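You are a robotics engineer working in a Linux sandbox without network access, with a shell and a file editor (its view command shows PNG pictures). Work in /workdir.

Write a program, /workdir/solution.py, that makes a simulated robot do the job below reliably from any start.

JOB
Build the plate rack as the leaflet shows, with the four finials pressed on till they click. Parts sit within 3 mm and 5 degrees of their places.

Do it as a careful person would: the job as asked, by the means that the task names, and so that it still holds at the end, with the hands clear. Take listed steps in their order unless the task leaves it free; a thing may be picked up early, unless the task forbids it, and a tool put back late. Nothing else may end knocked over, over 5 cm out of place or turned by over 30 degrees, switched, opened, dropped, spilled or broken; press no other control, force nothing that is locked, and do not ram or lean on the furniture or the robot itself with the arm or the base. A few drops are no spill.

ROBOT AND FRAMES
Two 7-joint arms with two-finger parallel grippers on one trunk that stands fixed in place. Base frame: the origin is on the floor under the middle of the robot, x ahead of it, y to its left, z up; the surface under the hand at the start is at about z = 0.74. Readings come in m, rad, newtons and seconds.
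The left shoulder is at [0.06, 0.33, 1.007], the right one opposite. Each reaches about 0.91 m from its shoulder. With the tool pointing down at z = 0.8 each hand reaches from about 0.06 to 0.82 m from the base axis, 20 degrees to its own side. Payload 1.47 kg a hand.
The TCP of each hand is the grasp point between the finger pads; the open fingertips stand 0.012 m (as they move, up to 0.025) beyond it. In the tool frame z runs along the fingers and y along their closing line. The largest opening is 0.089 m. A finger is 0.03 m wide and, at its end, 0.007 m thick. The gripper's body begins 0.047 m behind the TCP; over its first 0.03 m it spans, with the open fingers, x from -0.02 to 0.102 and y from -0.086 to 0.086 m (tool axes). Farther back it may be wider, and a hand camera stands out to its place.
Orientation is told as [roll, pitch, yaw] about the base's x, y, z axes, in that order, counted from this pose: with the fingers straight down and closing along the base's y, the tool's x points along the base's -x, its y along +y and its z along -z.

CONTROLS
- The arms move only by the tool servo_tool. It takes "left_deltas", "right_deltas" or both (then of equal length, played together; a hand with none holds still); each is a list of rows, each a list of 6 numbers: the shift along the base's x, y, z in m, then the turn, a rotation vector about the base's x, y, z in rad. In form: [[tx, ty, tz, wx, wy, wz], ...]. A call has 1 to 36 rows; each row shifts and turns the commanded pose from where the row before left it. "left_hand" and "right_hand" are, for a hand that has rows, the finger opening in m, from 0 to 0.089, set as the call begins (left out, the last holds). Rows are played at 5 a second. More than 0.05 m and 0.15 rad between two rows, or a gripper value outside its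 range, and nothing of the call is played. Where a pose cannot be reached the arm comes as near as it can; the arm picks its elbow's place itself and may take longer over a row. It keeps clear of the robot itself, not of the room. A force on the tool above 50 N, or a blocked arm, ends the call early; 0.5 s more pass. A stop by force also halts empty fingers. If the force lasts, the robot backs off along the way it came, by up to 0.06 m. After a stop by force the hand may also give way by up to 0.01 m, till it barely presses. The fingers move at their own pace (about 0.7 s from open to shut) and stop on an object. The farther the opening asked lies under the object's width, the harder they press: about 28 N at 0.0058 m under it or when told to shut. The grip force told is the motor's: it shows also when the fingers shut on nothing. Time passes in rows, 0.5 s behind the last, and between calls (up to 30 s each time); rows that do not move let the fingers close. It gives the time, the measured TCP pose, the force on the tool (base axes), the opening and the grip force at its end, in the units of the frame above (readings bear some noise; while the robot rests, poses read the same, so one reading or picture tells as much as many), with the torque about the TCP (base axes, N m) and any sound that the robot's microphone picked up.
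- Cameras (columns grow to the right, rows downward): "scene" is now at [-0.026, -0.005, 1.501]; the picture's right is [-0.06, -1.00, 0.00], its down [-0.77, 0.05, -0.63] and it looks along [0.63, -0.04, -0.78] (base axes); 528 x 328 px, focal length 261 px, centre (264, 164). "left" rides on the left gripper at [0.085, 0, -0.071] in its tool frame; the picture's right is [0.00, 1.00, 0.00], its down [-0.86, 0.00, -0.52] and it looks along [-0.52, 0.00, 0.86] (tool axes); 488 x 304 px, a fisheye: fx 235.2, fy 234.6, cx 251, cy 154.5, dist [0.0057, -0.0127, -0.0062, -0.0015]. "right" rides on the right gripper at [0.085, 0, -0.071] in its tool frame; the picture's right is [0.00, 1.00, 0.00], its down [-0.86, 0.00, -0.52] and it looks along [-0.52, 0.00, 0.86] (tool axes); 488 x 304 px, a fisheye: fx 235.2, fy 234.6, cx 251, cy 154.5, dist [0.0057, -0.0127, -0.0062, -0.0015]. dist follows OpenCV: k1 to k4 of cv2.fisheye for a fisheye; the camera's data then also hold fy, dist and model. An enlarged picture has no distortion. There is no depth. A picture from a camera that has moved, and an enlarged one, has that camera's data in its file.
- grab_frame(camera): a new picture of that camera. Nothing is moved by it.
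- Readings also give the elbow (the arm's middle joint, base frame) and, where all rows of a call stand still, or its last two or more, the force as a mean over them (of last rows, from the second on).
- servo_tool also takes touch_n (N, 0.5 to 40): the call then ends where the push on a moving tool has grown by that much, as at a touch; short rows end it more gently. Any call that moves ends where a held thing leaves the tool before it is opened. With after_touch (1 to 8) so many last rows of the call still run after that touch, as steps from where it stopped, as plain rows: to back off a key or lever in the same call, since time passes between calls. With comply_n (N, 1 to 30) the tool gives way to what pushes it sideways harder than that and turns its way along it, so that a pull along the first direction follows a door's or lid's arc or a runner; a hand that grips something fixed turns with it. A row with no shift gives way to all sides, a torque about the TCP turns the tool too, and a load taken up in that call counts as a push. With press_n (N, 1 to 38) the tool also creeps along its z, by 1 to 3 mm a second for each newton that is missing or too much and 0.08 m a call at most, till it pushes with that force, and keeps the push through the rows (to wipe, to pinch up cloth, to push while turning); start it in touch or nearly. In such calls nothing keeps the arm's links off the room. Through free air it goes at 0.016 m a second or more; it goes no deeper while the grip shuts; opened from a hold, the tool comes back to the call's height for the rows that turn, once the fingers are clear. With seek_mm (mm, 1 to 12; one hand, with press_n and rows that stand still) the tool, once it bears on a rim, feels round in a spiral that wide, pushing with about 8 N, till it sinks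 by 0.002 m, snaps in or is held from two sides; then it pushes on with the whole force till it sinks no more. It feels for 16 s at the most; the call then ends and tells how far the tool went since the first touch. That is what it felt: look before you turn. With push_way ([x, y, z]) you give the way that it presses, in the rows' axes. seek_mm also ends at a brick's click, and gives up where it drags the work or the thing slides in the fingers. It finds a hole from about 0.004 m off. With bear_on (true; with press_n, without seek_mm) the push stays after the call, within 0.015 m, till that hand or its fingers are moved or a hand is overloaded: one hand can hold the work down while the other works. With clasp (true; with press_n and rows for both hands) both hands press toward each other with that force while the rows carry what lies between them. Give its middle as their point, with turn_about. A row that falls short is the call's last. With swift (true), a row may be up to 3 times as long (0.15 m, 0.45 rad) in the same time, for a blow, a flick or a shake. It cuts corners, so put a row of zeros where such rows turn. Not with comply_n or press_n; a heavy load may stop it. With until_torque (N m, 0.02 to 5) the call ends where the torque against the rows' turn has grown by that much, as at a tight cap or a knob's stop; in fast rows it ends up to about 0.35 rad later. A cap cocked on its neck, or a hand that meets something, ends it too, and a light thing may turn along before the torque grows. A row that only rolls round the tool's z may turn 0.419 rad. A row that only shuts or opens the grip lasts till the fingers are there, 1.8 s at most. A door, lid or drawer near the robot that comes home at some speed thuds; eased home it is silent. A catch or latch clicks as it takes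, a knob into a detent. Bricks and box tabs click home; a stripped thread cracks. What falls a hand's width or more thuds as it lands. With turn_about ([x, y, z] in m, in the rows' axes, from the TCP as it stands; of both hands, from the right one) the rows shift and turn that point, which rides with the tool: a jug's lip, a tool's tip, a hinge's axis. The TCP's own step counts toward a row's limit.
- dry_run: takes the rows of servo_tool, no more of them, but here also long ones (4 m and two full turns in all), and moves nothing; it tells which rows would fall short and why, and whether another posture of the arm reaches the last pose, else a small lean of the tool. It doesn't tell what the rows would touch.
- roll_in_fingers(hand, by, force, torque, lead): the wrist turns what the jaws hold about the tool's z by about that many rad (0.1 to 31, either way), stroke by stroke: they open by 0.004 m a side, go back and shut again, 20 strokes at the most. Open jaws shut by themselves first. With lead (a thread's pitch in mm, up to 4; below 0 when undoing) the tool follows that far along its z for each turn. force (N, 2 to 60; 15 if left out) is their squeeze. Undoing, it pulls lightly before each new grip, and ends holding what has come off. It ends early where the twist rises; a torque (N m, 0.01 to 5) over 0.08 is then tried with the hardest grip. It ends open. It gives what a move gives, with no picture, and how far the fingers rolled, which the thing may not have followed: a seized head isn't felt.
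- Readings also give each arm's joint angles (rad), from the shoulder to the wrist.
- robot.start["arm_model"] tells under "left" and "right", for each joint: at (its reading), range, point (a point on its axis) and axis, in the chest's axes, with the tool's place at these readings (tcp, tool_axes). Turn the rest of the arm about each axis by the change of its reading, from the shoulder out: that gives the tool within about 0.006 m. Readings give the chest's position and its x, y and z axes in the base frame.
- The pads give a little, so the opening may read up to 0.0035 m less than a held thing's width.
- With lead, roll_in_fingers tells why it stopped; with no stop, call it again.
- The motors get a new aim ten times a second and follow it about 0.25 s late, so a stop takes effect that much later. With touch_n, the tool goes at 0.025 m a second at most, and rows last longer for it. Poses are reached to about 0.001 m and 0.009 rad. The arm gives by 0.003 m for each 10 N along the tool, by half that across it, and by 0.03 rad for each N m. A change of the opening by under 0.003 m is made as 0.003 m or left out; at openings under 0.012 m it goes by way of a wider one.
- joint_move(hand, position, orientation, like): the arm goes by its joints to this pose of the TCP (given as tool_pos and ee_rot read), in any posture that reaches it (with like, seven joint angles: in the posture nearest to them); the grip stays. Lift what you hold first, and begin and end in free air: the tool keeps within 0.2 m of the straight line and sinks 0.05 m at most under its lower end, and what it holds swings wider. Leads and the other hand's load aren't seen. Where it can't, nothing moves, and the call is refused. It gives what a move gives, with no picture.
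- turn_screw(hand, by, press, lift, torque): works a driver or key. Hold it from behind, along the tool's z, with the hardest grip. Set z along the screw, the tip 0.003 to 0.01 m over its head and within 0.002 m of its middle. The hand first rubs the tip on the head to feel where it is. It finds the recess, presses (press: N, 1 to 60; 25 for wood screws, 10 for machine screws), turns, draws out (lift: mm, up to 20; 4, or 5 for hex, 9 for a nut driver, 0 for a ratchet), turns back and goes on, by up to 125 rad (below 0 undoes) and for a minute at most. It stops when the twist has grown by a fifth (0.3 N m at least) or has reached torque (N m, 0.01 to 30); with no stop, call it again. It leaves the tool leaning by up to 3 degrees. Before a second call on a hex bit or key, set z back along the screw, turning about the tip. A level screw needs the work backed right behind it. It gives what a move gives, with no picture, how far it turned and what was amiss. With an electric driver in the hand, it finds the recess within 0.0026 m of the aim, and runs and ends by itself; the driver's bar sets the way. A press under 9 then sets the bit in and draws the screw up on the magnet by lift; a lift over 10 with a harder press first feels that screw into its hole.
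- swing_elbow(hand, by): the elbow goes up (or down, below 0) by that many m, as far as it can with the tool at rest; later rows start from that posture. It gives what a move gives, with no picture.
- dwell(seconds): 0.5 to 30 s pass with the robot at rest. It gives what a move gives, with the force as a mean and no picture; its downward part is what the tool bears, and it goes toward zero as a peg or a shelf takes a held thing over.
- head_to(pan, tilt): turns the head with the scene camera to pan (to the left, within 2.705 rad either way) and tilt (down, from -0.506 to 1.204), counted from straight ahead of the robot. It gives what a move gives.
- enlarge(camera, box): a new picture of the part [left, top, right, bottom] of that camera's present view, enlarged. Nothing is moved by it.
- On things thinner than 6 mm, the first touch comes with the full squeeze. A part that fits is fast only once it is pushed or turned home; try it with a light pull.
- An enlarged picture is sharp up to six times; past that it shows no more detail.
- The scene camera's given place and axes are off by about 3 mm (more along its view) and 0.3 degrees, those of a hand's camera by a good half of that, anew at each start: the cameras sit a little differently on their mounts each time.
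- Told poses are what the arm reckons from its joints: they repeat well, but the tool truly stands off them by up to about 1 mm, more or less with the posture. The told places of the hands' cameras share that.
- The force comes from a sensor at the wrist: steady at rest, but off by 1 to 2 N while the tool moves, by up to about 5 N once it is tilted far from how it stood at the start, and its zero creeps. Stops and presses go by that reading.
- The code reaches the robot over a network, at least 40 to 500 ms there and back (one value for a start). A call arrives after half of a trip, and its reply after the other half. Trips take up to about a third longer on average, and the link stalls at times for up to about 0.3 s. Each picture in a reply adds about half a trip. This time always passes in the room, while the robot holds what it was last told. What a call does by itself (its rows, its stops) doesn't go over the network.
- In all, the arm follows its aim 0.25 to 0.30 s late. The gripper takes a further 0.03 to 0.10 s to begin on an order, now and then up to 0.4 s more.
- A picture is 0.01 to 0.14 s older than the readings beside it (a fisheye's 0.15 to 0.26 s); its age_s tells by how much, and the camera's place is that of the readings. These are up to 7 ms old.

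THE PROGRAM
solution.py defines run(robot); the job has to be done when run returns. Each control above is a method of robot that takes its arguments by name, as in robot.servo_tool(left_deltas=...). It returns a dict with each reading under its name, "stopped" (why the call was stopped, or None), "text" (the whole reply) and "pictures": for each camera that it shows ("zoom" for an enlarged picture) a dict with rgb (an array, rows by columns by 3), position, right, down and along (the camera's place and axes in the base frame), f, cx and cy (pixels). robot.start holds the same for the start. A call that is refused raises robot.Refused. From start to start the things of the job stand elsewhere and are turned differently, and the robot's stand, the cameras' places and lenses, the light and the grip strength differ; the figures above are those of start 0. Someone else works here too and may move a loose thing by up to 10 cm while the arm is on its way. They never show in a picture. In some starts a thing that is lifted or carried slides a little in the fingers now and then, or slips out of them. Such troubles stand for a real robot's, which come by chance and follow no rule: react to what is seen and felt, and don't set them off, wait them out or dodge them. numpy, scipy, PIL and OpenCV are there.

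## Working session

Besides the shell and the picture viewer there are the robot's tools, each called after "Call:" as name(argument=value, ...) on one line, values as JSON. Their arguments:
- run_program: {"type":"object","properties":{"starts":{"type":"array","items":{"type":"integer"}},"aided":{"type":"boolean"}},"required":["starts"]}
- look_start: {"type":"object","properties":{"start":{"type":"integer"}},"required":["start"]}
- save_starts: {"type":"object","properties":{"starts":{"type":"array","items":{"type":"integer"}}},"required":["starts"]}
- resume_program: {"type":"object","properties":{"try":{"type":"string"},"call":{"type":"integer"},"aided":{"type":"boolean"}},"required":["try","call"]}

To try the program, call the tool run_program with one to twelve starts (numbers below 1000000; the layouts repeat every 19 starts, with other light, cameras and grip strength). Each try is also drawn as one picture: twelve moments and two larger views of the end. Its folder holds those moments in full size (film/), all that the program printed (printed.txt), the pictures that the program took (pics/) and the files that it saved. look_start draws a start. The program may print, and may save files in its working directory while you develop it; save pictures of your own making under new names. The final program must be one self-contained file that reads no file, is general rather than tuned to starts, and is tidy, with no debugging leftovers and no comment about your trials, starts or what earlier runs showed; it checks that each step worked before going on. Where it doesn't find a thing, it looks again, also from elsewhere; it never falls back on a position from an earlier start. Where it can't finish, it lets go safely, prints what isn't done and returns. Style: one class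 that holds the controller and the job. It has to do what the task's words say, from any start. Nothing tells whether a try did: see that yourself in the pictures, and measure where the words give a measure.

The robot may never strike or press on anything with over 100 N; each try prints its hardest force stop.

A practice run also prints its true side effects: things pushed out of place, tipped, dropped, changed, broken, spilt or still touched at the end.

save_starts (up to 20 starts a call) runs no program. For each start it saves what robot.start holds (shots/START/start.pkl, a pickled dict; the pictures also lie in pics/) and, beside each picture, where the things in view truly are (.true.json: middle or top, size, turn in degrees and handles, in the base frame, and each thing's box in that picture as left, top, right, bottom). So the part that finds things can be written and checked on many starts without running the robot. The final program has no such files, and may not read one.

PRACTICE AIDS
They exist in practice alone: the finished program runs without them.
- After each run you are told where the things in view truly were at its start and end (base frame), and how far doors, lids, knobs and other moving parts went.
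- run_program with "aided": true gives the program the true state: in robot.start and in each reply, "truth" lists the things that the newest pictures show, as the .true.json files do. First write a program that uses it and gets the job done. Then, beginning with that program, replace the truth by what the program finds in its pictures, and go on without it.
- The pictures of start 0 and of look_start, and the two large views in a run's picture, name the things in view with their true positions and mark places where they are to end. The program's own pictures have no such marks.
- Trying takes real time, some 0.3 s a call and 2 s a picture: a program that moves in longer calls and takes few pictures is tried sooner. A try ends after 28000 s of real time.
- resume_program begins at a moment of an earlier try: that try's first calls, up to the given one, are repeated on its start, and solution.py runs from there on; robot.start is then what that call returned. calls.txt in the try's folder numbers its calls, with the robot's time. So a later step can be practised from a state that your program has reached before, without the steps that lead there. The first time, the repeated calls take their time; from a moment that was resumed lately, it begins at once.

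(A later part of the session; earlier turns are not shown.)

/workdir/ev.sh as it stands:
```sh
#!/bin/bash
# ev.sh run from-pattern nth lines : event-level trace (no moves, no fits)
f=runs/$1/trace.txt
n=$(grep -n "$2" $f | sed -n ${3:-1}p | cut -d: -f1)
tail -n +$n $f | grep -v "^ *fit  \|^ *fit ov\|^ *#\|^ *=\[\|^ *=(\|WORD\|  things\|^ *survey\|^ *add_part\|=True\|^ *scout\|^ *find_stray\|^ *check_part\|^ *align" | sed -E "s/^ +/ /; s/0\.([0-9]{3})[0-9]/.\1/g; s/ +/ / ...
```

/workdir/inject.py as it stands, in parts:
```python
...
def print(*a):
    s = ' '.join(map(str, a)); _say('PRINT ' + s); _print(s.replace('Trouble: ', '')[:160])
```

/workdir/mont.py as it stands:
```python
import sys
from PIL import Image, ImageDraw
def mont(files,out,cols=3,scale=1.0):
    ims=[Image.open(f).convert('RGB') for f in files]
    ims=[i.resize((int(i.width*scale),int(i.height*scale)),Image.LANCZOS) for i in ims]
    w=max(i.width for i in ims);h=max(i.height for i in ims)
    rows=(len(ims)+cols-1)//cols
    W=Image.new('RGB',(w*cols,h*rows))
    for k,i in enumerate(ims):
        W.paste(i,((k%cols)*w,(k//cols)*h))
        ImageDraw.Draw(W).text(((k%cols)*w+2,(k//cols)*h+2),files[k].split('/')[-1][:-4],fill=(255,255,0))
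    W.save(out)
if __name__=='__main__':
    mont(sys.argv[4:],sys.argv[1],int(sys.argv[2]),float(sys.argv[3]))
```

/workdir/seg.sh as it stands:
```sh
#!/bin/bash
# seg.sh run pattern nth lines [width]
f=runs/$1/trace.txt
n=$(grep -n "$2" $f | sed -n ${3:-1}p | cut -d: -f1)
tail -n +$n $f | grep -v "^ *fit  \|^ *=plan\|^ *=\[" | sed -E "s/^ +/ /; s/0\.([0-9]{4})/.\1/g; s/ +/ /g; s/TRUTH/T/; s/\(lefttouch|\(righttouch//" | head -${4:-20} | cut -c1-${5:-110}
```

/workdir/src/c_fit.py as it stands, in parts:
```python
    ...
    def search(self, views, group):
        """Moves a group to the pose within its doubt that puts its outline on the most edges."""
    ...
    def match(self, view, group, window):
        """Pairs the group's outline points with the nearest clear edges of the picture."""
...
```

```bash
cd /workdir && cat > depth.py <<'EOF'
import re,glob,sys,numpy as np
E=dict(post=.014,rail=.033,dowel=.115,strip=.017,finial=.009)
want=sys.argv[2]
for f in sorted(glob.glob(f'runs/{sys.argv[1]}*/trace.txt')):
    L=open(f).read().split('\n'); kind=None; out=[]
    for i,l in enumerate(L):
        m=re.match(r'\s*pick (\w+)',l)
        if m: kind=m[1]
        m=re.match(r'\s*=\[(\S+) (\S+) (\S+) h',l)
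        if m and kind==want:
            z=float(m[3]); seq=[]
            for k in L[i+1:i+12]:
                q=re.search(r'#\d+ \w n\d+ (T4.0)? ?\[\S+ \S+ (\S+) .*F\[\s*(\S+)\s+(\S+)\s+(\S+?)\s*\]',k)
                if q: seq.append('%.1f/%.0f'%((z+E[kind]-float(q[2]))*1000,float(q[5])))
            out.append(' '.join(seq[:int(sys.argv[3])]))
    print(f.split('/')[1][:11],' | '.join(out))
EOF
python3 depth.py 021 post 1; python3 depth.py 016 post 1; python3 depth.py 021 rail 1; python3 depth.py 021 strip 1;  python3 depth.py 021 dowel 2; python3 depth.py 021 finial 2
```

```text
021_start38 13.3/0 | 13.3/0 | 12.8/0 | 13.1/-0
021_start39 13.1/0 | 13.5/0 | 13.8/0 | 14.1/-0
021_start40 2.0/-0 | 3.6/-1 | 3.9/-1 | 3.5/-0 | 3.6/-1 | 3.5/-1 | 2.7/-1 | 2.7/-1 | 13.3/0 | 13.9/1 | 13.1/1
021_start41 
021_start42 3.8/-0 | 13.3/0 | 13.1/0 | 12.9/-0 | 3.3/-0 | 13.4/0
021_start43 13.1/0 | 12.4/1 | 13.5/1 | 12.3/1
021_start47 13.5/0 | 13.3/0 | 13.3/0 | 14.1/3
021_start49 13.5/0 | 12.8/-0 | 13.3/0 | 13.2/-0
021_start50 
021_start53 13.1/1 | 13.0/0 | 2.6/-0 | 3.2/0 | 3.1/0 | 2.5/-0 | 13.5/1
021_start54 13.5/0 | 15.0/1 | 13.7/1 | 14.0/-0
021_start56 
016_start20 8.7/1 | 13.2/1 | 5.1/0 | 13.0/1 | 14.4/1
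016_start22 13.3/1 | 14.4/3 | 4.5/-1 | 3.5/0 | 14.0/0
016_start24 13.2/1 | 13.0/1 | 13.2/0 | 13.4/0
016_start25 13.6/0 | 14.4/0 | 13.0/0 | 13.7/0
016_start33 13.4/-0 | 13.4/-0 | 12.8/-0 | 13.0/-0
016_start37 13.6/1 | 12.8/-0 | 13.7/0 | 12.8/1
021_start38 33.3/-0 | 33.3/0
021_start39 33.2/1 | 33.3/1
021_start40 
021_start41 
021_start42 33.4/2 | 33.4/0
021_start43 32.0/1 | 33.1/0
021_start47 33.2/0 | 32.5/-0
021_start49 33.1/1 | 32.6/1
021_start50 
021_start53 
021_start54 33.1/0 | 33.4/1
021_start56 
021_start38 
021_start39 16.1/4 | 15.8/3
021_start40 
021_start41 
021_start42 14.8/2 | 16.5/-0
021_start43 15.0/2 | 14.8/0
021_start47 15.7/2 | 8.6/2 | 9.2/2 | 9.3/2 | 15.2/3
021_start49 15.5/1 | 15.0/3
021_start50 
021_start53 
021_start54 17.4/4 | 15.8/2
021_start56 
021_start38 2.2/4 2.3/7 | 4.9/-1 7.0/-1 | 6.2/0 8.5/0 | 4.9/0 7.6/0 | 5.4/0 9.2/0 | 6.4/1 8.6/1 | 5.7/1 8.8/1 | 3.2/4 3.2/6 | 3.0/4 3.1/7
021_start39 3.1/3 3.1/6 | 3.2/3 3.2/6 | 3.2/2 3.4/6 | 3.0/0 3.1/2 | 3.1/2 3.5/5 | 2.9/3 3.0/7 | 3.3/3 3.4/6 | 4.1/3 4.2/4
021_start40 
021_start41 
021_start42 3.3/1 3.4/4 | 3.4/2 3.4/4 | 3.2/0 3.2/3 | 2.9/0 3.0/4 | 3.0/2 3.1/5 | 3.0/3 3.0/5 | 2.9/3 2.9/6 | 3.2/4 3.3/5
021_start43 1.9/1 2.0/4 | 1.8/1 1.9/4 | 1.9/1 1.9/4 | 2.1/1 2.0/4 | 2.9/1 3.0/4 | 2.8/1 2.8/5 | 2.2/1 2.2/5 | 2.6/1 2.7/5
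021_start47 3.3/2 3.4/5 | 3.2/3 3.2/6 | 2.9/3 3.1/6 | 3.2/3 3.4/5 | 3.1/0 2.9/3 | 3.3/3 3.3/6 | 3.3/0 3.4/4 | 3.3/3 3.2/6
021_start49 3.1/-0 3.0/2 | 3.1/-0 3.1/2 | 2.8/3 2.7/6 | 3.0/2 3.1/5 | 4.0/2 3.9/4 | 3.2/-0 3.3/2 | 3.7/1 3.6/4 | 2.8/-0 2.9/3
021_start50 
021_start53 
021_start54 2.9/3 2.9/5 | 2.8/0 3.1/2 | 3.0/3 3.1/6 | 3.2/2 3.2/6 | 3.6/3 3.8/6 | 4.2/2 4.3/6 | 2.2/0 2.2/4 | 3.2/3 3.2/6
021_start56 
021_start38 
021_start39 6.3/1 7.2/3 | 5.4/-0 7.5/0 | 4.9/-0 8.1/-0 | 5.9/-0 8.2/0
021_start40 
021_start41 
021_start42 5.9/-1 7.2/2 | 5.6/-1 7.4/2 | 5.9/-1 7.9/2 | 5.5/1 7.1/2
021_start43 6.3/0 7.6/2 | 5.2/0 7.5/1 | 5.5/0 7.0/2 | 4.9/1 7.8/0
021_start47 5.7/1 7.3/3 | 5.7/1 7.9/2 | 5.7/0 7.9/2 | 5.5/0 7.0/3
021_start49 5.6/-0 8.2/1 | 5.8/-2 8.1/-1 | 5.7/-1 7.4/2 | 6.2/-1 7.3/2
021_start50 
021_start53 
021_start54 6.0/1 8.3/2 | 5.5/0 7.5/2 | 5.2/0 7.7/2 | 6.0/0 7.4/3
021_start56 
```

View /workdir/runs/021_start53/ov033.jpg

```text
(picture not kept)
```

```bash
cd /workdir && ./ev.sh 021_start38 "pick dowel" 1 110 140
```

```text
 pick dowel@[.607 .230 .746 y-90.1 l0.0] [.683 -.060 .748 y90.1 l0.0] plan(left c=0.12 o=0.033 w=0.013 )
 T dowel [0.607 0.231 0.839] y-90 t0 [0.781, 0.897]
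 insert (-.075,-.050,.008)
 T dowel [0.752 0.062 0.935] y-112 t1 [0.877, 0.993]
 T dowel [ 0.682 -0.06 0.934] y-112 t0 [0.876, 0.991]
 T dowel [ 0.684 -0.059 0.928] y-112 t0 [0.87, 0.985]
 T dowel [ 0.685 -0.059 0.917] y-112 t0 [0.859, 0.975]
 T dowel [ 0.684 -0.06 0.914] y-112 t0 [0.856, 0.971]
 T rail [0.684 0.015 0.87 ] y90 t0 [0.862, 0.878]
 T post [0.671 0.128 0.815] y-102 t16 [0.747, 0.883]
 T dowel [ 0.559 -0.062 0.935] y-115 t16 [0.878, 0.993]
 T rail [0.605 0.003 0.879] y65 t15 [0.867, 0.891]
 T post [0.693 0.151 0.815] y-102 t14 [0.747, 0.883]
 T dowel [ 0.731 -0.032 0.929] y-91 t14 [0.87, 0.987]
 T rail [0.713 0.036 0.869] y95 t13 [0.853, 0.885]
recover
 T post [0.694 0.148 0.816] y-99 t13 [0.748, 0.884]
 T dowel [ 0.734 -0.032 0.956] y-92 t12 [0.898, 1.015]
 T rail [0.718 0.034 0.891] y96 t12 [0.866, 0.917]
 T post [0.652 0.167 0.782] y-176 t81 [0.756, 0.807]
 T dowel [0.66 0.227 0.804] y-79 t8 [0.745, 0.862]
 T dowel [0.461 0.254 0.768] y165 t86 [0.756, 0.78]
 T rail [0.523 0.202 0.773] y5 t86 [0.74, 0.806]
 SOUND heard: thud
recover
 hunt dowel
 =dowel@[.946 .055 .747 y4.1 l89.6]
 =dowel@[.962 -.156 .746 y-174.6 l89.9]
 =dowel@[.475 .308 .773 h106.7 t-59.3]
 =dowel@[.474 .308 .774 h-139.0 t54.7]
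 settle dowel@[.474 .308 .774 h-139.0 t54.7]
 pick dowel@[.447 .196 .765 y166.6 l85.8] [.683 -.061 .748 y90.0 l0.0] plan(left c=0.79 o=0.033 w=0.013 )
 T dowel [0.66 0.233 0.804] y-79 t6 [0.746, 0.862]
 T post [0.652 0.167 0.784] y-177 t78 [0.756, 0.812]
 T dowel [0.46 0.256 0.791] y162 t72 [0.767, 0.815]
 T rail [0.522 0.205 0.781] y3 t73 [0.75, 0.811]
 insert (-.075,-.050,.008)
 T post [0.672 0.173 0.773] y-147 t91 [0.759, 0.788]
 T dowel [0.66 0.236 0.804] y-77 t9 [0.745, 0.862]
 T dowel [0.615 0.162 0.83 ] y90 t20 [0.773, 0.886]
 T rail [0.626 0.106 0.772] y-80 t1 [0.762, 0.783]
 SOUND heard: thud
recover
 hunt dowel
 =dowel@[.608 .078 .777 y15.8 l92.4]
 =dowel@[.618 .142 .880 h43.7 t10.9]
 =dowel@[.612 .181 .776 y-83.1 l20.5]
 settle dowel@[.612 .181 .776 y-83.1 l20.5]
 pick dowel@[.612 .181 .776 y-83.1 l20.5] [.683 -.060 .748 y90.0 l0.0] plan(left c=0.59 o=0.033 w=0.013 )
 T dowel [0.616 0.163 0.865] y90 t20 [0.809, 0.922]
 T rail [0.626 0.107 0.808] y-80 t1 [0.797, 0.819]
 insert (-.075,-.050,.008)
 T dowel [ 0.744 -0.024 0.933] y138 t1 [0.875, 0.99]
 T rail [ 0.805 -0.063 0.898] y-32 t19 [0.844, 0.952]
 T rail [ 0.804 -0.065 0.9 ] y-32 t19 [0.845, 0.954]
 T rail [ 0.744 -0.099 0.899] y-33 t19 [0.844, 0.955]
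 T rail [ 0.744 -0.099 0.895] y-33 t19 [0.839, 0.95]
 T rail [ 0.745 -0.099 0.88 ] y-33 t19 [0.825, 0.936]
 T dowel [ 0.684 -0.059 0.907] y138 t0 [0.85, 0.965]
 T rail [ 0.746 -0.098 0.874] y-32 t19 [0.818, 0.929]
 T rail [ 0.745 -0.1 0.872] y-33 t19 [0.816, 0.928]
 T dowel [ 0.684 -0.059 0.904] y138 t0 [0.846, 0.961]
 T rail [ 0.745 -0.098 0.869] y-33 t19 [0.814, 0.924]
 T dowel [ 0.682 -0.06 0.899] y138 t0 [0.841, 0.956]
 T rail [ 0.744 -0.099 0.864] y-32 t19 [0.809, 0.919]
 T dowel [ 0.684 -0.06 0.889] y138 t0 [0.831, 0.947]
 T rail [ 0.745 -0.099 0.855] y-33 t19 [0.8, 0.909]
 T dowel [ 0.684 -0.059 0.87 ] y138 t1 [0.812, 0.927]
 T rail [ 0.745 -0.098 0.835] y-32 t19 [0.78, 0.89]
 T dowel [ 0.679 -0.057 0.845] y138 t6 [0.787, 0.903]
 T rail [ 0.737 -0.094 0.804] y-33 t13 [0.763, 0.845]
 T dowel [ 0.67 -0.051 0.826] y137 t19 [0.769, 0.883]
 T rail [ 0.718 -0.082 0.77 ] y-33 t0 [0.762, 0.778]
 T dowel [ 0.675 -0.051 0.829] y136 t24 [0.773, 0.885]
 T rail [ 0.718 -0.082 0.769] y-33 t5 [0.75, 0.788]
 T dowel [ 0.68 -0.051 0.831] y135 t27 [0.776, 0.886]
 T rail [ 0.719 -0.082 0.768] y-33 t9 [0.74, 0.796]
 tamp dowel@[.684 -.060 .859 y90.0 l0.0] .022
 tamp dowel@[.684 -.060 .768 y90.0 l0.0]
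 T dowel [ 0.683 -0.05 0.831] y134 t28 [0.776, 0.885]
 T rail [ 0.722 -0.081 0.768] y-32 t8 [0.744, 0.793]
 T dowel [ 0.682 -0.051 0.828] y134 t28 [0.774, 0.883]
 T rail [ 0.722 -0.081 0.769] y-32 t6 [0.751, 0.787]
 T dowel [ 0.682 -0.05 0.825] y133 t29 [0.77, 0.879]
 T rail [ 0.723 -0.08 0.77 ] y-31 t4 [0.76, 0.781]
 T dowel [ 0.69 -0.053 0.827] y132 t36 [0.775, 0.878]
 T rail [ 0.724 -0.079 0.767] y-32 t9 [0.74, 0.795]
 check_seat dowel@[.684 -.060 .746 y90.0 l0.0]
recover
 finish dowel@[.683 -.060 .746 y90.0 l0.0]
 hunt dowel
 =dowel@[.940 .170 .747 y-175.4 l90.1]
 =dowel@[.949 .072 .744 y4.5 l89.9]
 settle dowel@[.949 .072 .744 y4.5 l89.9]
 shift_aside dowel@[.949 .072 .746 y4.5 l89.9]
 =False
 pick dowel@[.607 .276 .746 y-90.1 l0.0] [.683 -.061 .748 y90.1 l0.0] plan(left c=0.07 o=0.033 w=0.013 )
 T dowel [0.607 0.277 0.839] y-90 t0 [0.781, 0.897]
 insert (-.075,-.050,.008)
 T dowel [ 0.684 -0.06 0.911] y-116 t1 [0.854, 0.969]
 T dowel [ 0.684 -0.059 0.897] y-117 t0 [0.839, 0.955]
 T dowel [ 0.684 -0.06 0.885] y-116 t0 [0.827, 0.942]
 T dowel [ 0.692 -0.051 0.826] y131 t36 [0.775, 0.878]
 T dowel [ 0.683 -0.06 0.86 ] y-116 t0 [0.803, 0.918]
 T dowel [ 0.683 -0.06 0.839] y-116 t1 [0.781, 0.897]
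 T dowel [ 0.689 -0.049 0.825] y133 t32 [0.772, 0.878]
 T rail [ 0.726 -0.078 0.769] y-32 t6 [0.751, 0.787]
 T dowel [ 0.683 -0.062 0.836] y-111 t3 [0.779, 0.894]
 T dowel [ 0.685 -0.049 0.824] y143 t28 [0.77, 0.878]
 T rail [ 0.726 -0.078 0.77 ] y-32 t2 [0.761, 0.779]
```

```bash
cd /workdir && ./seg.sh 021_start38 "pick dowel" 1 42 150
```

```text
 pick dowel@[.6075 .2303 .7464 y-90.1 l0.0] [.6835 -.0607 .7484 y90.1 l0.0] plan(left c=0.12 o=0.033 w=0.013 take=[-.0004 -.0020 .1321 h79.8 t20.1]) t
 #161 r n19 [.2494 -.5597 1.0509 h-28.5 t0.0] F[-0.1 -0.2 -0.6] o.0372 j[-1.1, -0.6, 0.1, 2.4, 0.1] 
 #162 l n15 [.6040 .2305 .9289 h-10.3 t20.0] F[ 0.7 -0.2 0.4] o.0325 j[1.1, 0.2, -1.0, 2.1, 0.3] 
 check_part left dowel@[.6075 .2303 .7464 y-90.1 l0.0] t=378
 fit ov038 dowel q0.99 n114 d[ 0.1 0.1 0. 0.6 -1.3 -0. ]
 #164 l n1 [.6042 .2318 .9189 h-10.3 t20.0] F[ 0.1 -0.4 0.4] o.0325 j[1.1, 0.2, -0.9, 2.2, 0.3] 
 #165 l n11 T3.5 [.6045 .2311 .8790 h-10.3 t20.0] F[ 0.4 -0.1 0.7] o.0325 j[1.0, 0.3, -0.8, 2.2, 0.5] 
 #166 l n1 [.6045 .2310 .8791 h-10.3 t20.0] F[ 0.5 -0.2 0.8] o.0124 j[1.0, 0.3, -0.8, 2.2, 0.5] 
 T dowel [0.607 0.231 0.839] y-90 t0 [0.781, 0.897]
 #167 l n5 [.6042 .2312 .9142 h-10.3 t20.0] F[ 0.5 -0.1 0.1] o.0124 j[1.1, 0.2, -0.9, 2.2, 0.3] 
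 insert (-.0750,-.0500,.0080) t=386
 align t=386
 T dowel [0.752 0.062 0.935] y-112 t1 [0.877, 0.993]
 #168 l n13 [.7497 .0622 1.0101 h-32.3 t19.7] F[0.5 0.1 0.4] o.0124 j[0.7, 0.8, -0.7, 0.9, 0.6] 
 fit ov039 base q0.94 n882 d[ 0.1 -0.6 -0. 0. 0. -1.1] | dowel q0.96 n217 d[ 1.1 0.1 -1.3 11. -6.9 3.9]
 T dowel [ 0.682 -0.06 0.934] y-112 t0 [0.876, 0.991]
 #171 l n8 [.6793 -.0583 1.0089 h-32.3 t20.5] F[ 0.6 -0.1 0.5] o.0124 j[1.0, 0.8, -0.7, 1.1, 0.6] 
 #172 l n3 [.6815 -.0579 1.0079 h-32.1 t20.0] F[ 0.7 -0.1 0.1] o.0124 j[0.9, 0.8, -0.7, 1.1, 0.6] 
 fit ov040 base q0.88 n928 d[ 0.1 -0.6 0. 0. -0. 0.3] | dowel q0.83 n223 d[ 0. 0.3 0.2 1.1 -0.1 0.3]
 T dowel [ 0.684 -0.059 0.928] y-112 t0 [0.87, 0.985]
 #175 l n3 [.6822 -.0580 1.0032 h-32.2 t20.2] F[0.9 0.1 0.2] o.0124 j[0.9, 0.8, -0.7, 1.1, 0.6] 
 T dowel [ 0.685 -0.059 0.917] y-112 t0 [0.859, 0.975]
 #176 l n8 T4.0 [.6826 -.0578 .9924 h-32.2 t20.3] F[0.5 0.5 3.9] o.0124 j[0.9, 0.8, -0.7, 1.1, 0.6] 
 #177 l n2 [.6822 -.0579 .9923 h-32.2 t20.6] F[0.9 0.4 6.7] o.0124 j[1.0, 0.8, -0.7, 1.1, 0.6] 
 #178 l n2 [.6824 -.0579 .9923 h-32.2 t20.8] F[0.6 0.4 9.5] o.0124 j[1.0, 0.8, -0.7, 1.1, 0.6] 
 #179 l n2 [.6825 -.0587 .9917 h-31.7 t20.6] F[ 0.7 0.2 11.8] o.0124 j[1.0, 0.8, -0.7, 1.1, 0.6] 
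 #180 l n2 [.6818 -.0584 .9911 h-32.4 t20.6] F[ 1.2 -0.1 13.2] o.0124 j[1.0, 0.8, -0.7, 1.1, 0.6] 
 #181 l n2 [.6826 -.0577 .9905 h-32.4 t20.3] F[ 0.8 -0.2 16. ] o.0124 j[0.9, 0.8, -0.7, 1.1, 0.6] 
 #182 l n2 [.6824 -.0577 .9903 h-31.9 t20.6] F[ 0.4 0.2 18.9] o.0124 j[1.0, 0.8, -0.7, 1.1, 0.6] 
 T dowel [ 0.684 -0.06 0.914] y-112 t0 [0.856, 0.971]
 #183 l n2 [.6820 -.0583 .9891 h-32.2 t20.6] F[ 0.6 0.3 20.5] o.0124 j[1.0, 0.8, -0.7, 1.1, 0.6] 
 #184 l n2 [.6816 -.0583 .9882 h-32.2 t20.7] F[ 0.7 0.1 22.4] o.0124 j[1.0, 0.8, -0.7, 1.1, 0.6] 
 #185 l n6 [.6816 -.0581 .9883 h-32.2 t20.3] F[0.5 0.2 0.6] o.0124 j[0.9, 0.8, -0.7, 1.1, 0.6] 
 T rail [0.684 0.015 0.87 ] y90 t0 [0.862, 0.878]
 #186 l n4 [.6817 -.0582 1.0032 h-32.2 t20.4] F[ 0.4 0.2 -0.8] o.0124 j[0.9, 0.8, -0.7, 1.1, 0.6] 
 align t=415
 T post [0.671 0.128 0.815] y-102 t16 [0.747, 0.883]
 T dowel [ 0.559 -0.062 0.935] y-115 t16 [0.878, 0.993]
 T rail [0.605 0.003 0.879] y65 t15 [0.867, 0.891]
 #187 l n8 [.5423 -.0577 1.0085 h-32.3 t20.1] F[1. 0.2 0.2] o.0127 j[1.4, 0.3, -0.9, 1.7, 0.3] 
 fit ov041 base q0.66 n579 d[-0.2 0.9 0. -0. -0. 0.3] | dowel q0.53 n217 d[ 2. 0.1 -0.6 14.8 -83. 5.2]
 fit ov042 base q0.67 n587 d[-0.5 0.9 0. -0. -0. 0.2] | dowel q0.59 n161 d[ 6. -0.1 -4. 10. -98.9 3.7]
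```

```bash
cd /workdir && ./seg.sh 021_start47 "pick strip" 2 50 150; ./seg.sh 021_start42 "pick strip" 1 14 170; ./seg.sh 021_start54 "slide_base" 1 10 170
```

```text
 pick strip@[.7572 -.3409 .7473 y-1.5 l2.2] [.5100 .1008 .8625 y92.5 l0.0] plan(right c=0.00 o=0.048 w=0.028 take=[-.0300 .0000 .0232 h0.0 t-0.0]) t=1
 #803 r n18 [.7282 -.3399 .8204 h-1.4 t-0.4] F[-1.8 1.7 0.5] o0.048 j[0.1, 0.9, -0.2, 1.2, 0.2] 
 check_part right strip@[.7572 -.3409 .7473 y-1.5 l2.2] t=1456
 fit ov103 strip q0.98 n179 d[ 7.1 -3.2 -7.1 -16. -7.8 2. ]
 #806 r n3 [.7345 -.3431 .8131 h-1.3 t0.1] F[-1.6 1.6 0.5] o0.048 j[0.1, 0.9, -0.2, 1.2, 0.2] 
 check_part right strip@[.7642 -.3440 .7401 y-1.4 l1.2] t=1458
 fit ov104 strip q0.98 n185 d[-0.1 -0.5 -0.3 2.1 1.1 0. ]
 #809 r n2 [.7346 -.3432 .8028 h-1.3 t0.1] F[-1.6 1.8 0.7] o0.048 j[0.1, 0.9, -0.2, 1.2, 0.2] 
 WORD stopped in row 11 (right hand): the force on the tool changed by as much as was asked; the commanded pose now lies on the row's line, as far alo
 #810 r n11 T3.5 [.7353 -.3431 .7633 h-1.3 t0.1] F[-1.9 2. 1.9] o0.048 j[0.1, 1.0, -0.2, 1.2, 0.2] STOP 11  
 #811 r n1 [.7351 -.3430 .7642 h-1.3 t0.1] F[-1.7 1.9 0.7] o0.048 j[0.1, 1.0, -0.2, 1.2, 0.2] 
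 #812 r n1 [.7355 -.3429 .7654 h-1.3 t0.2] F[-2.5 1.8 3.2] o0.028 j[0.1, 1.0, -0.2, 1.2, 0.2] 
 #813 r n5 [.7350 -.3437 .7993 h-1.3 t0.1] F[-1.7 2. 0.4] o0.028 j[0.1, 0.9, -0.2, 1.2, 0.2] 
 insert (.0000,.0500,.1230) t=1468
 align t=1468
 #814 r n20 [.5128 .0726 .9187 h92.3 t0.5] F[-1.8 1.7 0.8] o0.028 j[0.5, 0.5, 0.2, 1.5, -0.1] 
 #815 r n3 [.5118 .0722 .9197 h92.8 t0.4] F[-1.5 1.8 0.3] o0.028 j[0.5, 0.5, 0.2, 1.5, -0.1] 
 fit ov105 base q0.56 n1007 d[-0.5 3.9 -0. -0. -0. 2.5] | strip q0.94 n239 d[-0.6 0.4 -0.9 0.4 -0.9 -0.9]
 #818 r n3 [.5070 .0721 .9137 h92.8 t0.4] F[-1.6 1.8 0.3] o0.028 j[0.5, 0.5, 0.2, 1.5, -0.1] 
 fit ov106 base q0.55 n944 d[ 0.1 0.1 -0. -0. -0. 1. ] | strip q0.91 n237 d[ 0.1 0.2 0. 0.9 -0.6 0.3]
 #821 r n3 [.5071 .0720 .9136 h92.8 t0.4] F[-1.5 1.7 0.5] o0.028 j[0.5, 0.5, 0.2, 1.5, -0.1] 
 WORD stopped in row 12 (right hand): the force on the tool changed by as much as was asked; the commanded pose now lies on the row's line, as far alo
 #822 r n14 T4.0 [.5075 .0721 .8958 h92.8 t1.1] F[-1.2 1.5 1.8] o0.028 j[0.5, 0.5, 0.2, 1.6, -0.1] STOP 12  
 #823 r n2 [.5071 .0719 .8955 h92.9 t0.9] F[-0.9 1.8 4.8] o0.028 j[0.5, 0.5, 0.2, 1.6, -0.1] 
 #824 r n2 [.5074 .0723 .8953 h92.6 t0.1] F[-1.6 1.2 8.6] o0.028 j[0.5, 0.5, 0.2, 1.6, -0.1] 
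 #825 r n2 [.5069 .0723 .8953 h92.6 t0.1] F[-1.2 1.8 10.9] o0.028 j[0.5, 0.5, 0.2, 1.6, -0.1] 
 #826 r n2 [.5073 .0722 .8952 h92.8 t0.1] F[-1.6 1.2 14.9] o0.028 j[0.5, 0.5, 0.2, 1.6, -0.1] 
 #827 r n2 [.5076 .0723 .8949 h92.7 t0.4] F[-2. 1. 18.6] o0.028 j[0.5, 0.5, 0.2, 1.6, -0.1] 
 #828 r n4 [.5077 .0723 .8950 h92.7 t0.4] F[-1.6 1.9 1.7] o0.028 j[0.5, 0.5, 0.2, 1.6, -0.1] 
 #829 r n5 [.5075 .0719 .9133 h92.7 t0.4] F[-1.7 1.7 0.1] o0.028 j[0.5, 0.5, 0.2, 1.6, -0.1] 
 align t=1495
 #830 r n3 [.5070 .0716 .9180 h92.7 t0.4] F[-1.7 1.4 0. ] o0.028 j[0.5, 0.5, 0.2, 1.5, -0.1] 
 fit ov107 base q0.58 n973 d[-0.1 -0.4 -0. -0. 0. -1.4] | strip q0.92 n250 d[-0.1 0. -0.1 1. 58.9 -2. ]
 #833 r n3 [.5076 .0725 .9133 h92.6 t-2.7] F[-1.3 1.8 0.4] o0.028 j[0.6, 0.5, 0.2, 1.5, -0.2] 
 fit ov108 base q0.57 n923 d[-0. -0.2 -0. -0. 0. 0.4] | strip q0.90 n250 d[ 0.1 0. -0. -0.1 0.2 -0.4]
 #836 r n3 [.5076 .0726 .9135 h92.6 t-2.7] F[-1.3 1.6 0.3] o0.028 j[0.6, 0.5, 0.2, 1.5, -0.2] 
 #837 r n14 T4.0 [.5075 .0729 .8949 h92.6 t-2.3] F[-1.3 2. 2. ] o0.028 j[0.6, 0.5, 0.2, 1.5, -0.2] STOP 12  
 #838 r n2 [.5076 .0733 .8945 h92.5 t-2.9] F[-1.6 1.4 4.8] o0.028 j[0.6, 0.5, 0.2, 1.5, -0.2] 
 #839 r n2 [.5079 .0736 .8945 h92.5 t-2.9] F[-1.9 0.5 8.8] o0.028 j[0.6, 0.5, 0.2, 1.5, -0.2] 
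 #840 r n2 [.5078 .0736 .8944 h92.5 t-3.0] F[-2. 0.8 12.5] o0.028 j[0.6, 0.5, 0.2, 1.5, -0.2] 
 #841 r n2 [.5078 .0734 .8943 h92.4 t-3.1] F[-1.5 1.9 15.4] o0.028 j[0.6, 0.6, 0.2, 1.5, -0.2] 
 #842 r n2 [.5076 .0734 .8943 h92.4 t-3.1] F[-1.7 2. 19.4] o0.028 j[0.6, 0.5, 0.2, 1.5, -0.2] 
 #843 r n4 [.5084 .0732 .8944 h92.5 t-3.2] F[-1.6 1.9 1.4] o0.028 j[0.6, 0.6, 0.2, 1.5, -0.2] 
 #844 r n5 [.5081 .0724 .9131 h92.4 t-3.2] F[-1.8 1.8 -0.1] o0.028 j[0.6, 0.5, 0.2, 1.5, -0.2] 
 align t=1517
 #845 r n3 [.5081 .0725 .9178 h92.4 t-3.2] F[-1.7 1.7 0.1] o0.028 j[0.6, 0.5, 0.2, 1.5, -0.2] 
 fit ov109 base q0.60 n957 d[ 0.1 -0.3 -0. -0. 0. -0.6] | strip q0.89 n250 d[-0.1 0. -0.7 -0.4 63. 0.3]
 #848 r n3 [.5085 .0741 .9124 h92.4 t-6.6] F[-1.7 1.8 0.1] o0.028 j[0.6, 0.6, 0.2, 1.4, -0.2] 
 fit ov110 base q0.58 n884 d[ 0. -0.3 -0. -0. 0. 1. ] | strip q0.89 n241 d[-0.2 -0. 0.3 -0.4 -1.1 1. ]
 #851 r n3 [.5085 .0740 .9124 h92.4 t-6.6] F[-1.7 1.8 -0.1] o0.028 j[0.6, 0.6, 0.2, 1.4, -0.2] 
 pick strip@[.8260 -.2022 .7474 y12.9 l2.2] [.6219 .1072 .8628 y87.9 l0.0] plan(right c=0.54 o=0.048 w=0.028 take=[-.0900 .0000 .0232 h-0.0 t0.0]) t=1570
 #731 l n16 [.2494 .5610 1.0491 h28.8 t-0.1] F[0.2 0.5 0.6] o0.0 j[-0.4, -0.7, -0.3, 2.4, -0.2] 
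 #732 r n19 [.7403 -.2228 .8218 h12.8 t-1.4] F[ 0.2 0. -0.4] o.0479 j[-0.1, 1.0, 0.4, 1.0, -0.4] 
 #733 r n3 [.7378 -.2222 .8224 h12.8 t-1.5] F[ 0.1 0.3 -0.4] o.0479 j[-0.1, 1.0, 0.4, 1.0, -0.4] 
 check_part right strip@[.8260 -.2022 .7474 y12.9 l2.2] t=1584
 fit ov085 strip q0.96 n209 d[-11.1 2.5 4.1 10.2 49.1 -29. ]
 #736 r n4 [.7659 -.2119 .8307 h11.4 t9.8] F[ 0. 0.3 -0.3] o.0479 j[-0.1, 0.9, 0.4, 1.2, -0.4] 
 check_part right strip@[.8148 -.2024 .7519 y11.4 l4.8] t=1589
 fit ov086 strip q0.98 n187 d[-0.1 -0.2 -0. -2.2 4.1 -1.5]
 #739 r n1 [.7657 -.2112 .8207 h11.5 t9.8] F[-0.1 0.6 0.2] o.0479 j[-0.1, 0.9, 0.4, 1.2, -0.4] 
 #740 r n11 T3.5 [.7665 -.2120 .7797 h11.4 t9.7] F[ 0. 0.3 -0.1] o.0479 j[-0.1, 1.0, 0.4, 1.2, -0.4] 
 #741 r n1 [.7664 -.2119 .7797 h11.5 t9.7] F[-0.1 0.3 -0.2] o0.028 j[-0.1, 1.0, 0.4, 1.2, -0.4] 
 T strip [ 0.815 -0.202 0.791] y11 t5 [0.775, 0.807]
 #742 r n5 [.7663 -.2121 .8151 h11.4 t9.4] F[ 0.2 0.3 -0.7] o0.028 j[-0.1, 1.0, 0.4, 1.2, -0.4] 
 slide_base [-.1351 .0299 0. ] t=171
 #68 l n13 [.2509 .5603 1.0502 h28.4 t0.2] F[-0.2 0.2 0.1] o.0346 j[0.0, -0.8, -0.6, 2.3, -0.4] 
 #69 r n23 [.6301 .0934 .8331 h1.2 t34.2] F[ 0.6 -0.6 -0.2] o.0432 j[-1.8, -1.0, 2.3, 1.6, 0.5] 
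 #70 r n3 [.6290 .0917 .8336 h1.7 t34.7] F[ 0.7 -0.7 -0.2] o.0432 j[-1.8, -1.0, 2.3, 1.6, 0.5] 
 fit ov014 base q0.99 n298 d[ 0. 0. 0. -0. 0. 4.1]
 T base [0.644 0.137 0.751] y-88 t0 [0.74, 0.762]
 #73 r n5 [.6291 .0915 .8040 h1.7 t34.7] F[ 0.5 -0.9 -0.1] o.0432 j[-1.8, -1.0, 2.3, 1.6, 0.5] 
 WORD stopped in row 10 (right hand): the force on the tool changed by as much as was asked; the commanded pose now lies on the row's line, as far along as 
 #74 r n13 T3.0 [.6294 .0920 .7903 h1.7 t34.7] F[ 0.4 -1.1 0.4] o.0432 j[-1.8, -1.0, 2.3, 1.6, 0.5] STOP 10  
recover t=191
```

View /workdir/runs/021_start47/ov105.jpg

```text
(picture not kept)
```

```bash
cd /workdir && ./seg.sh 021_start42 "pick strip" 2 14 170; python3 depth.py 021 dowel 11 | tr '|' '\n' | awk 'NR%5==1' | cut -c1-150; grep -h "fit ov.*base q0.[0-7]" runs/021_start{39,42,43,47,49,54}/trace.txt | sed -E 's/ +/ /g' | cut -c1-70 | head -40
```

```text
 pick strip@[.7513 -.3404 .7490 y8.7 l32.2] [.6932 -.4200 .7398 y0.0 l0.0] plan(right c=0.00 o=0.048 w=0.028 take=[-.0300 .0000 .0232 h0.0 t-0.0]) t=1618
 #752 r n18 [.7217 -.3459 .8143 h8.8 t-0.5] F[ 0. 0.5 -0.4] o.0479 j[-0.3, 0.9, 0.4, 1.2, -0.4] 
 check_part right strip@[.7513 -.3404 .7490 y8.7 l32.2] t=1626
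 fit ov090 strip q0.92 n240 d[ 0.7 -2.7 -0.7 -40.1 -2.1 5.5]
 #755 r n2 [.7223 -.3480 .8022 h8.8 t-0.6] F[ 0.3 0.5 -0.5] o.0479 j[-0.3, 0.9, 0.4, 1.2, -0.4] 
 #756 r n11 T3.5 [.7229 -.3480 .7635 h8.8 t-0.5] F[-0.6 0.1 1. ] o.0479 j[-0.3, 1.0, 0.4, 1.3, -0.4] 
 #757 r n1 [.7239 -.3486 .7651 h9.0 t-0.1] F[-0.8 0.1 3.8] o.0081 j[-0.3, 1.0, 0.4, 1.3, -0.4] 
 #758 r n1 [.7237 -.3489 .7650 h8.9 t-0.1] F[ 0.2 0.5 -0.6] o.0479 j[-0.3, 1.0, 0.4, 1.3, -0.4] 
recover t=1637
 #759 r n23 [.7205 -.3477 1.0080 h8.9 t-0.5] F[-0.1 0.6 -0.6] o.0479 j[-0.2, 0.8, 0.4, 0.8, -0.3] 
 survey t=1643
 #760 r n16 [.2502 -.5604 1.0499 h-28.6 t0.1] F[ 0.2 0.5 -0.5] o.0479 j[-0.9, -0.6, 0.0, 2.4, 0.0] 
 things base@[.5729 .1091 .7398 y88.1 l0.0] holder@[.6550 .3999 .7398 y-89.9 l0.0] finial@[.8384 .1128 .7398 y-0.0 l0.0] finial@[.4234 .0296 .7398 y-0.0 l0.0] finial@[.47
add_part strip t=1648
021_start38 2.2/4 2.3/7 2.3/10 2.9/12 3.5/13 4.1/16 4.3/19 5.5/20 6.4/22 
 6.4/1 8.6/1 13.1/0 17.0/0 24.1/0 39.2/1 
 3.2/3 3.2/6 3.3/9 3.7/11 4.5/14 5.0/16 7.6/17 11.2/19 12.3/21 
 3.3/3 3.4/6 3.6/9 3.9/11 6.2/14 7.6/17 10.9/17 11.4/19 13.2/20 
 3.4/2 3.4/4 3.4/6 4.8/8 5.5/10 7.3/12 9.7/13 14.1/12 
 2.9/3 2.9/6 3.1/10 3.3/12 3.6/16 4.6/18 7.2/18 10.2/20 12.4/23 
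 2.1/1 2.0/4 2.3/8 3.8/9 5.3/11 6.5/12 9.8/13 
021_start47 3.3/2 3.4/5 4.2/7 5.2/9 6.4/12 8.4/13 11.3/14 
 3.3/3 3.3/6 3.9/10 4.9/13 5.9/15 7.0/17 10.3/17 12.1/19 13.0/20 
 2.8/3 2.7/6 2.9/9 3.0/12 4.4/13 4.8/16 7.3/16 10.7/18 12.0/21 
 2.8/-0 2.9/3 3.3/5 4.1/8 5.4/10 6.6/12 8.3/14 11.7/14
 3.0/3 3.1/6 3.0/8 3.5/10 5.6/13 6.1/16 8.5/16 
 3.2/3 3.2/6 3.2/10 3.4/12 3.8/15 5.3/17 8.2/18 10.9/20 12.3/23
 fit ov080 base q0.76 n1179 d[-0. 0.2 0. -0. 0. -2.4] | dowel q0.81 n2
 fit ov009 base q0.00 n0 d[-0. 0. 0. 0. 0. 0.] | finial q0.88 n88 d[ 0
 fit ov018 base q0.79 n429 d[ 0.2 -0.2 -0. 0. 0. 1.9]
 fit ov057 base q0.78 n1230 d[ 0.4 -0.1 -0. 0. 0. 0.8] | dowel q0.75 n
 fit ov101 base q0.67 n1194 d[ 0. -0.7 0. 0. 0. 0.1]
 fit ov105 base q0.56 n1007 d[-0.5 3.9 -0. -0. -0. 2.5] | strip q0.94 
 fit ov106 base q0.55 n944 d[ 0.1 0.1 -0. -0. -0. 1. ] | strip q0.91 n
 fit ov107 base q0.58 n973 d[-0.1 -0.4 -0. -0. 0. -1.4] | strip q0.92 
 fit ov108 base q0.57 n923 d[-0. -0.2 -0. -0. 0. 0.4] | strip q0.90 n2
 fit ov109 base q0.60 n957 d[ 0.1 -0.3 -0. -0. 0. -0.6] | strip q0.89 
 fit ov110 base q0.58 n884 d[ 0. -0.3 -0. -0. 0. 1. ] | strip q0.89 n2
 fit ov111 base q0.59 n914 d[-0.1 -0. -0. -0. 0. -1. ] | strip q0.87 n
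 fit ov112 base q0.62 n846 d[ 0.3 0. -0. -0. 0. -0.4] | strip q0.85 n2
 fit ov113 base q0.60 n878 d[-0.2 -0.2 -0. -0. 0. 1. ] | strip q0.87 n
 fit ov114 base q0.70 n1220 d[-0. -0.4 -0. 0. 0. -2.4]
 fit ov117 base q0.76 n1169 d[ 0.8 -1.5 0. 0. 0. -1.2] | finial q0.94 
 fit ov009 base q0.00 n0 d[ 0. 0. 0. 0. -0. 0.] | rail q0.99 n309 d[-0
```

```bash
cd /workdir && grep -n "find_stray\|fit ov.*dowel\|=dowel" runs/021_start38/trace.txt | sed -n '/t=5/,$p' | sed -E 's/ +/ /g' | cut -c1-130 | head -24
```

```text
409: find_stray (ns,ns,ns) dowel [0.732 0.0158 0.7604] 0.2500 0.5500 t=512
410: fit ov053 dowel q0.20 n38 d[ -1.6 0.9 -0.3 -18.5 7.9 0. ]
411: fit ov054 dowel q0.19 n37 d[ -1.5 -1. 0.2 -26. -5.9 -0. ]
412: fit ov055 dowel q0.63 n136 d[ 0.3 1.7 6.2 2.2 -5. 0. ]
413: fit ov056 dowel q0.60 n142 d[ 0.2 -1.8 -5.8 8.4 -3.2 -0. ]
414: fit ov057 dowel q0.44 n66 d[-1. 0.4 -0.6 3.2 -3.3 -0. ]
415: fit ov058 dowel q0.45 n64 d[-0.9 -0.9 1.5 8.8 3.8 0. ]
416: =dowel@[0.9469 0.0550 0.7470 y4.1 l89.6]
424: find_stray (ns,ns,ns) dowel [ 0.9512 -0.0023 0.7474] 0.0975 0.6500 t=541
425: fit ov059 dowel q0.59 n188 d[ -0.1 0.6 1.7 -19.1 8.7 -0. ]
426: fit ov060 dowel q0.52 n159 d[ 1. -0.1 3. 26.3 -22.8 0.1]
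427: fit ov061 dowel q0.56 n179 d[ 0. 0.4 -2.1 27.1 1.9 -0. ]
428: fit ov062 dowel q0.47 n156 d[ -0.5 -0.7 1.7 37.8 -29.7 0. ]
436: find_stray (ns,ns,ns) dowel [0.7584 0.3449 0.7604] 0.2500 0.5500 t=570
437: fit ov063 dowel q0.51 n138 d[ -0.8 -0.6 -4. 5.9 -33.6 0. ]
438: fit ov064 dowel q0.47 n139 d[-0.6 0.5 6.3 3.6 30.1 -0. ]
439: fit ov065 dowel q0.50 n153 d[ 0.3 2.4 -4.6 29.7 14. 0. ]
440: fit ov066 dowel q0.50 n153 d[ 0.3 -2.4 4.5 30.1 -13.8 -0. ]
441: fit ov067 dowel q0.64 n147 d[ 1.3 -0.9 -2.5 -30.2 1.2 0. ]
442: fit ov068 dowel q0.64 n147 d[ 1.3 0.8 2.5 -30.3 -1.2 -0. ]
449: find_stray (ns,ns,ns) dowel [0.7832 0.18 0.7604] 0.2500 0.5500 t=594
450: fit ov069 dowel q0.46 n60 d[ -0.7 -0.4 6.9 -25.1 28.6 0. ]
451: fit ov070 dowel q0.40 n60 d[ -0.9 0.5 -6.9 -21.6 -23.7 -0. ]
452: fit ov071 dowel q0.51 n138 d[-0.1 0.1 3.8 3.6 -2.4 0. ]
```

```bash
cd /workdir && python3 mont.py m.png 1 1 runs/021_start38/ov055.jpg runs/021_start38/ov059.jpg
```

```text
(no output)
```

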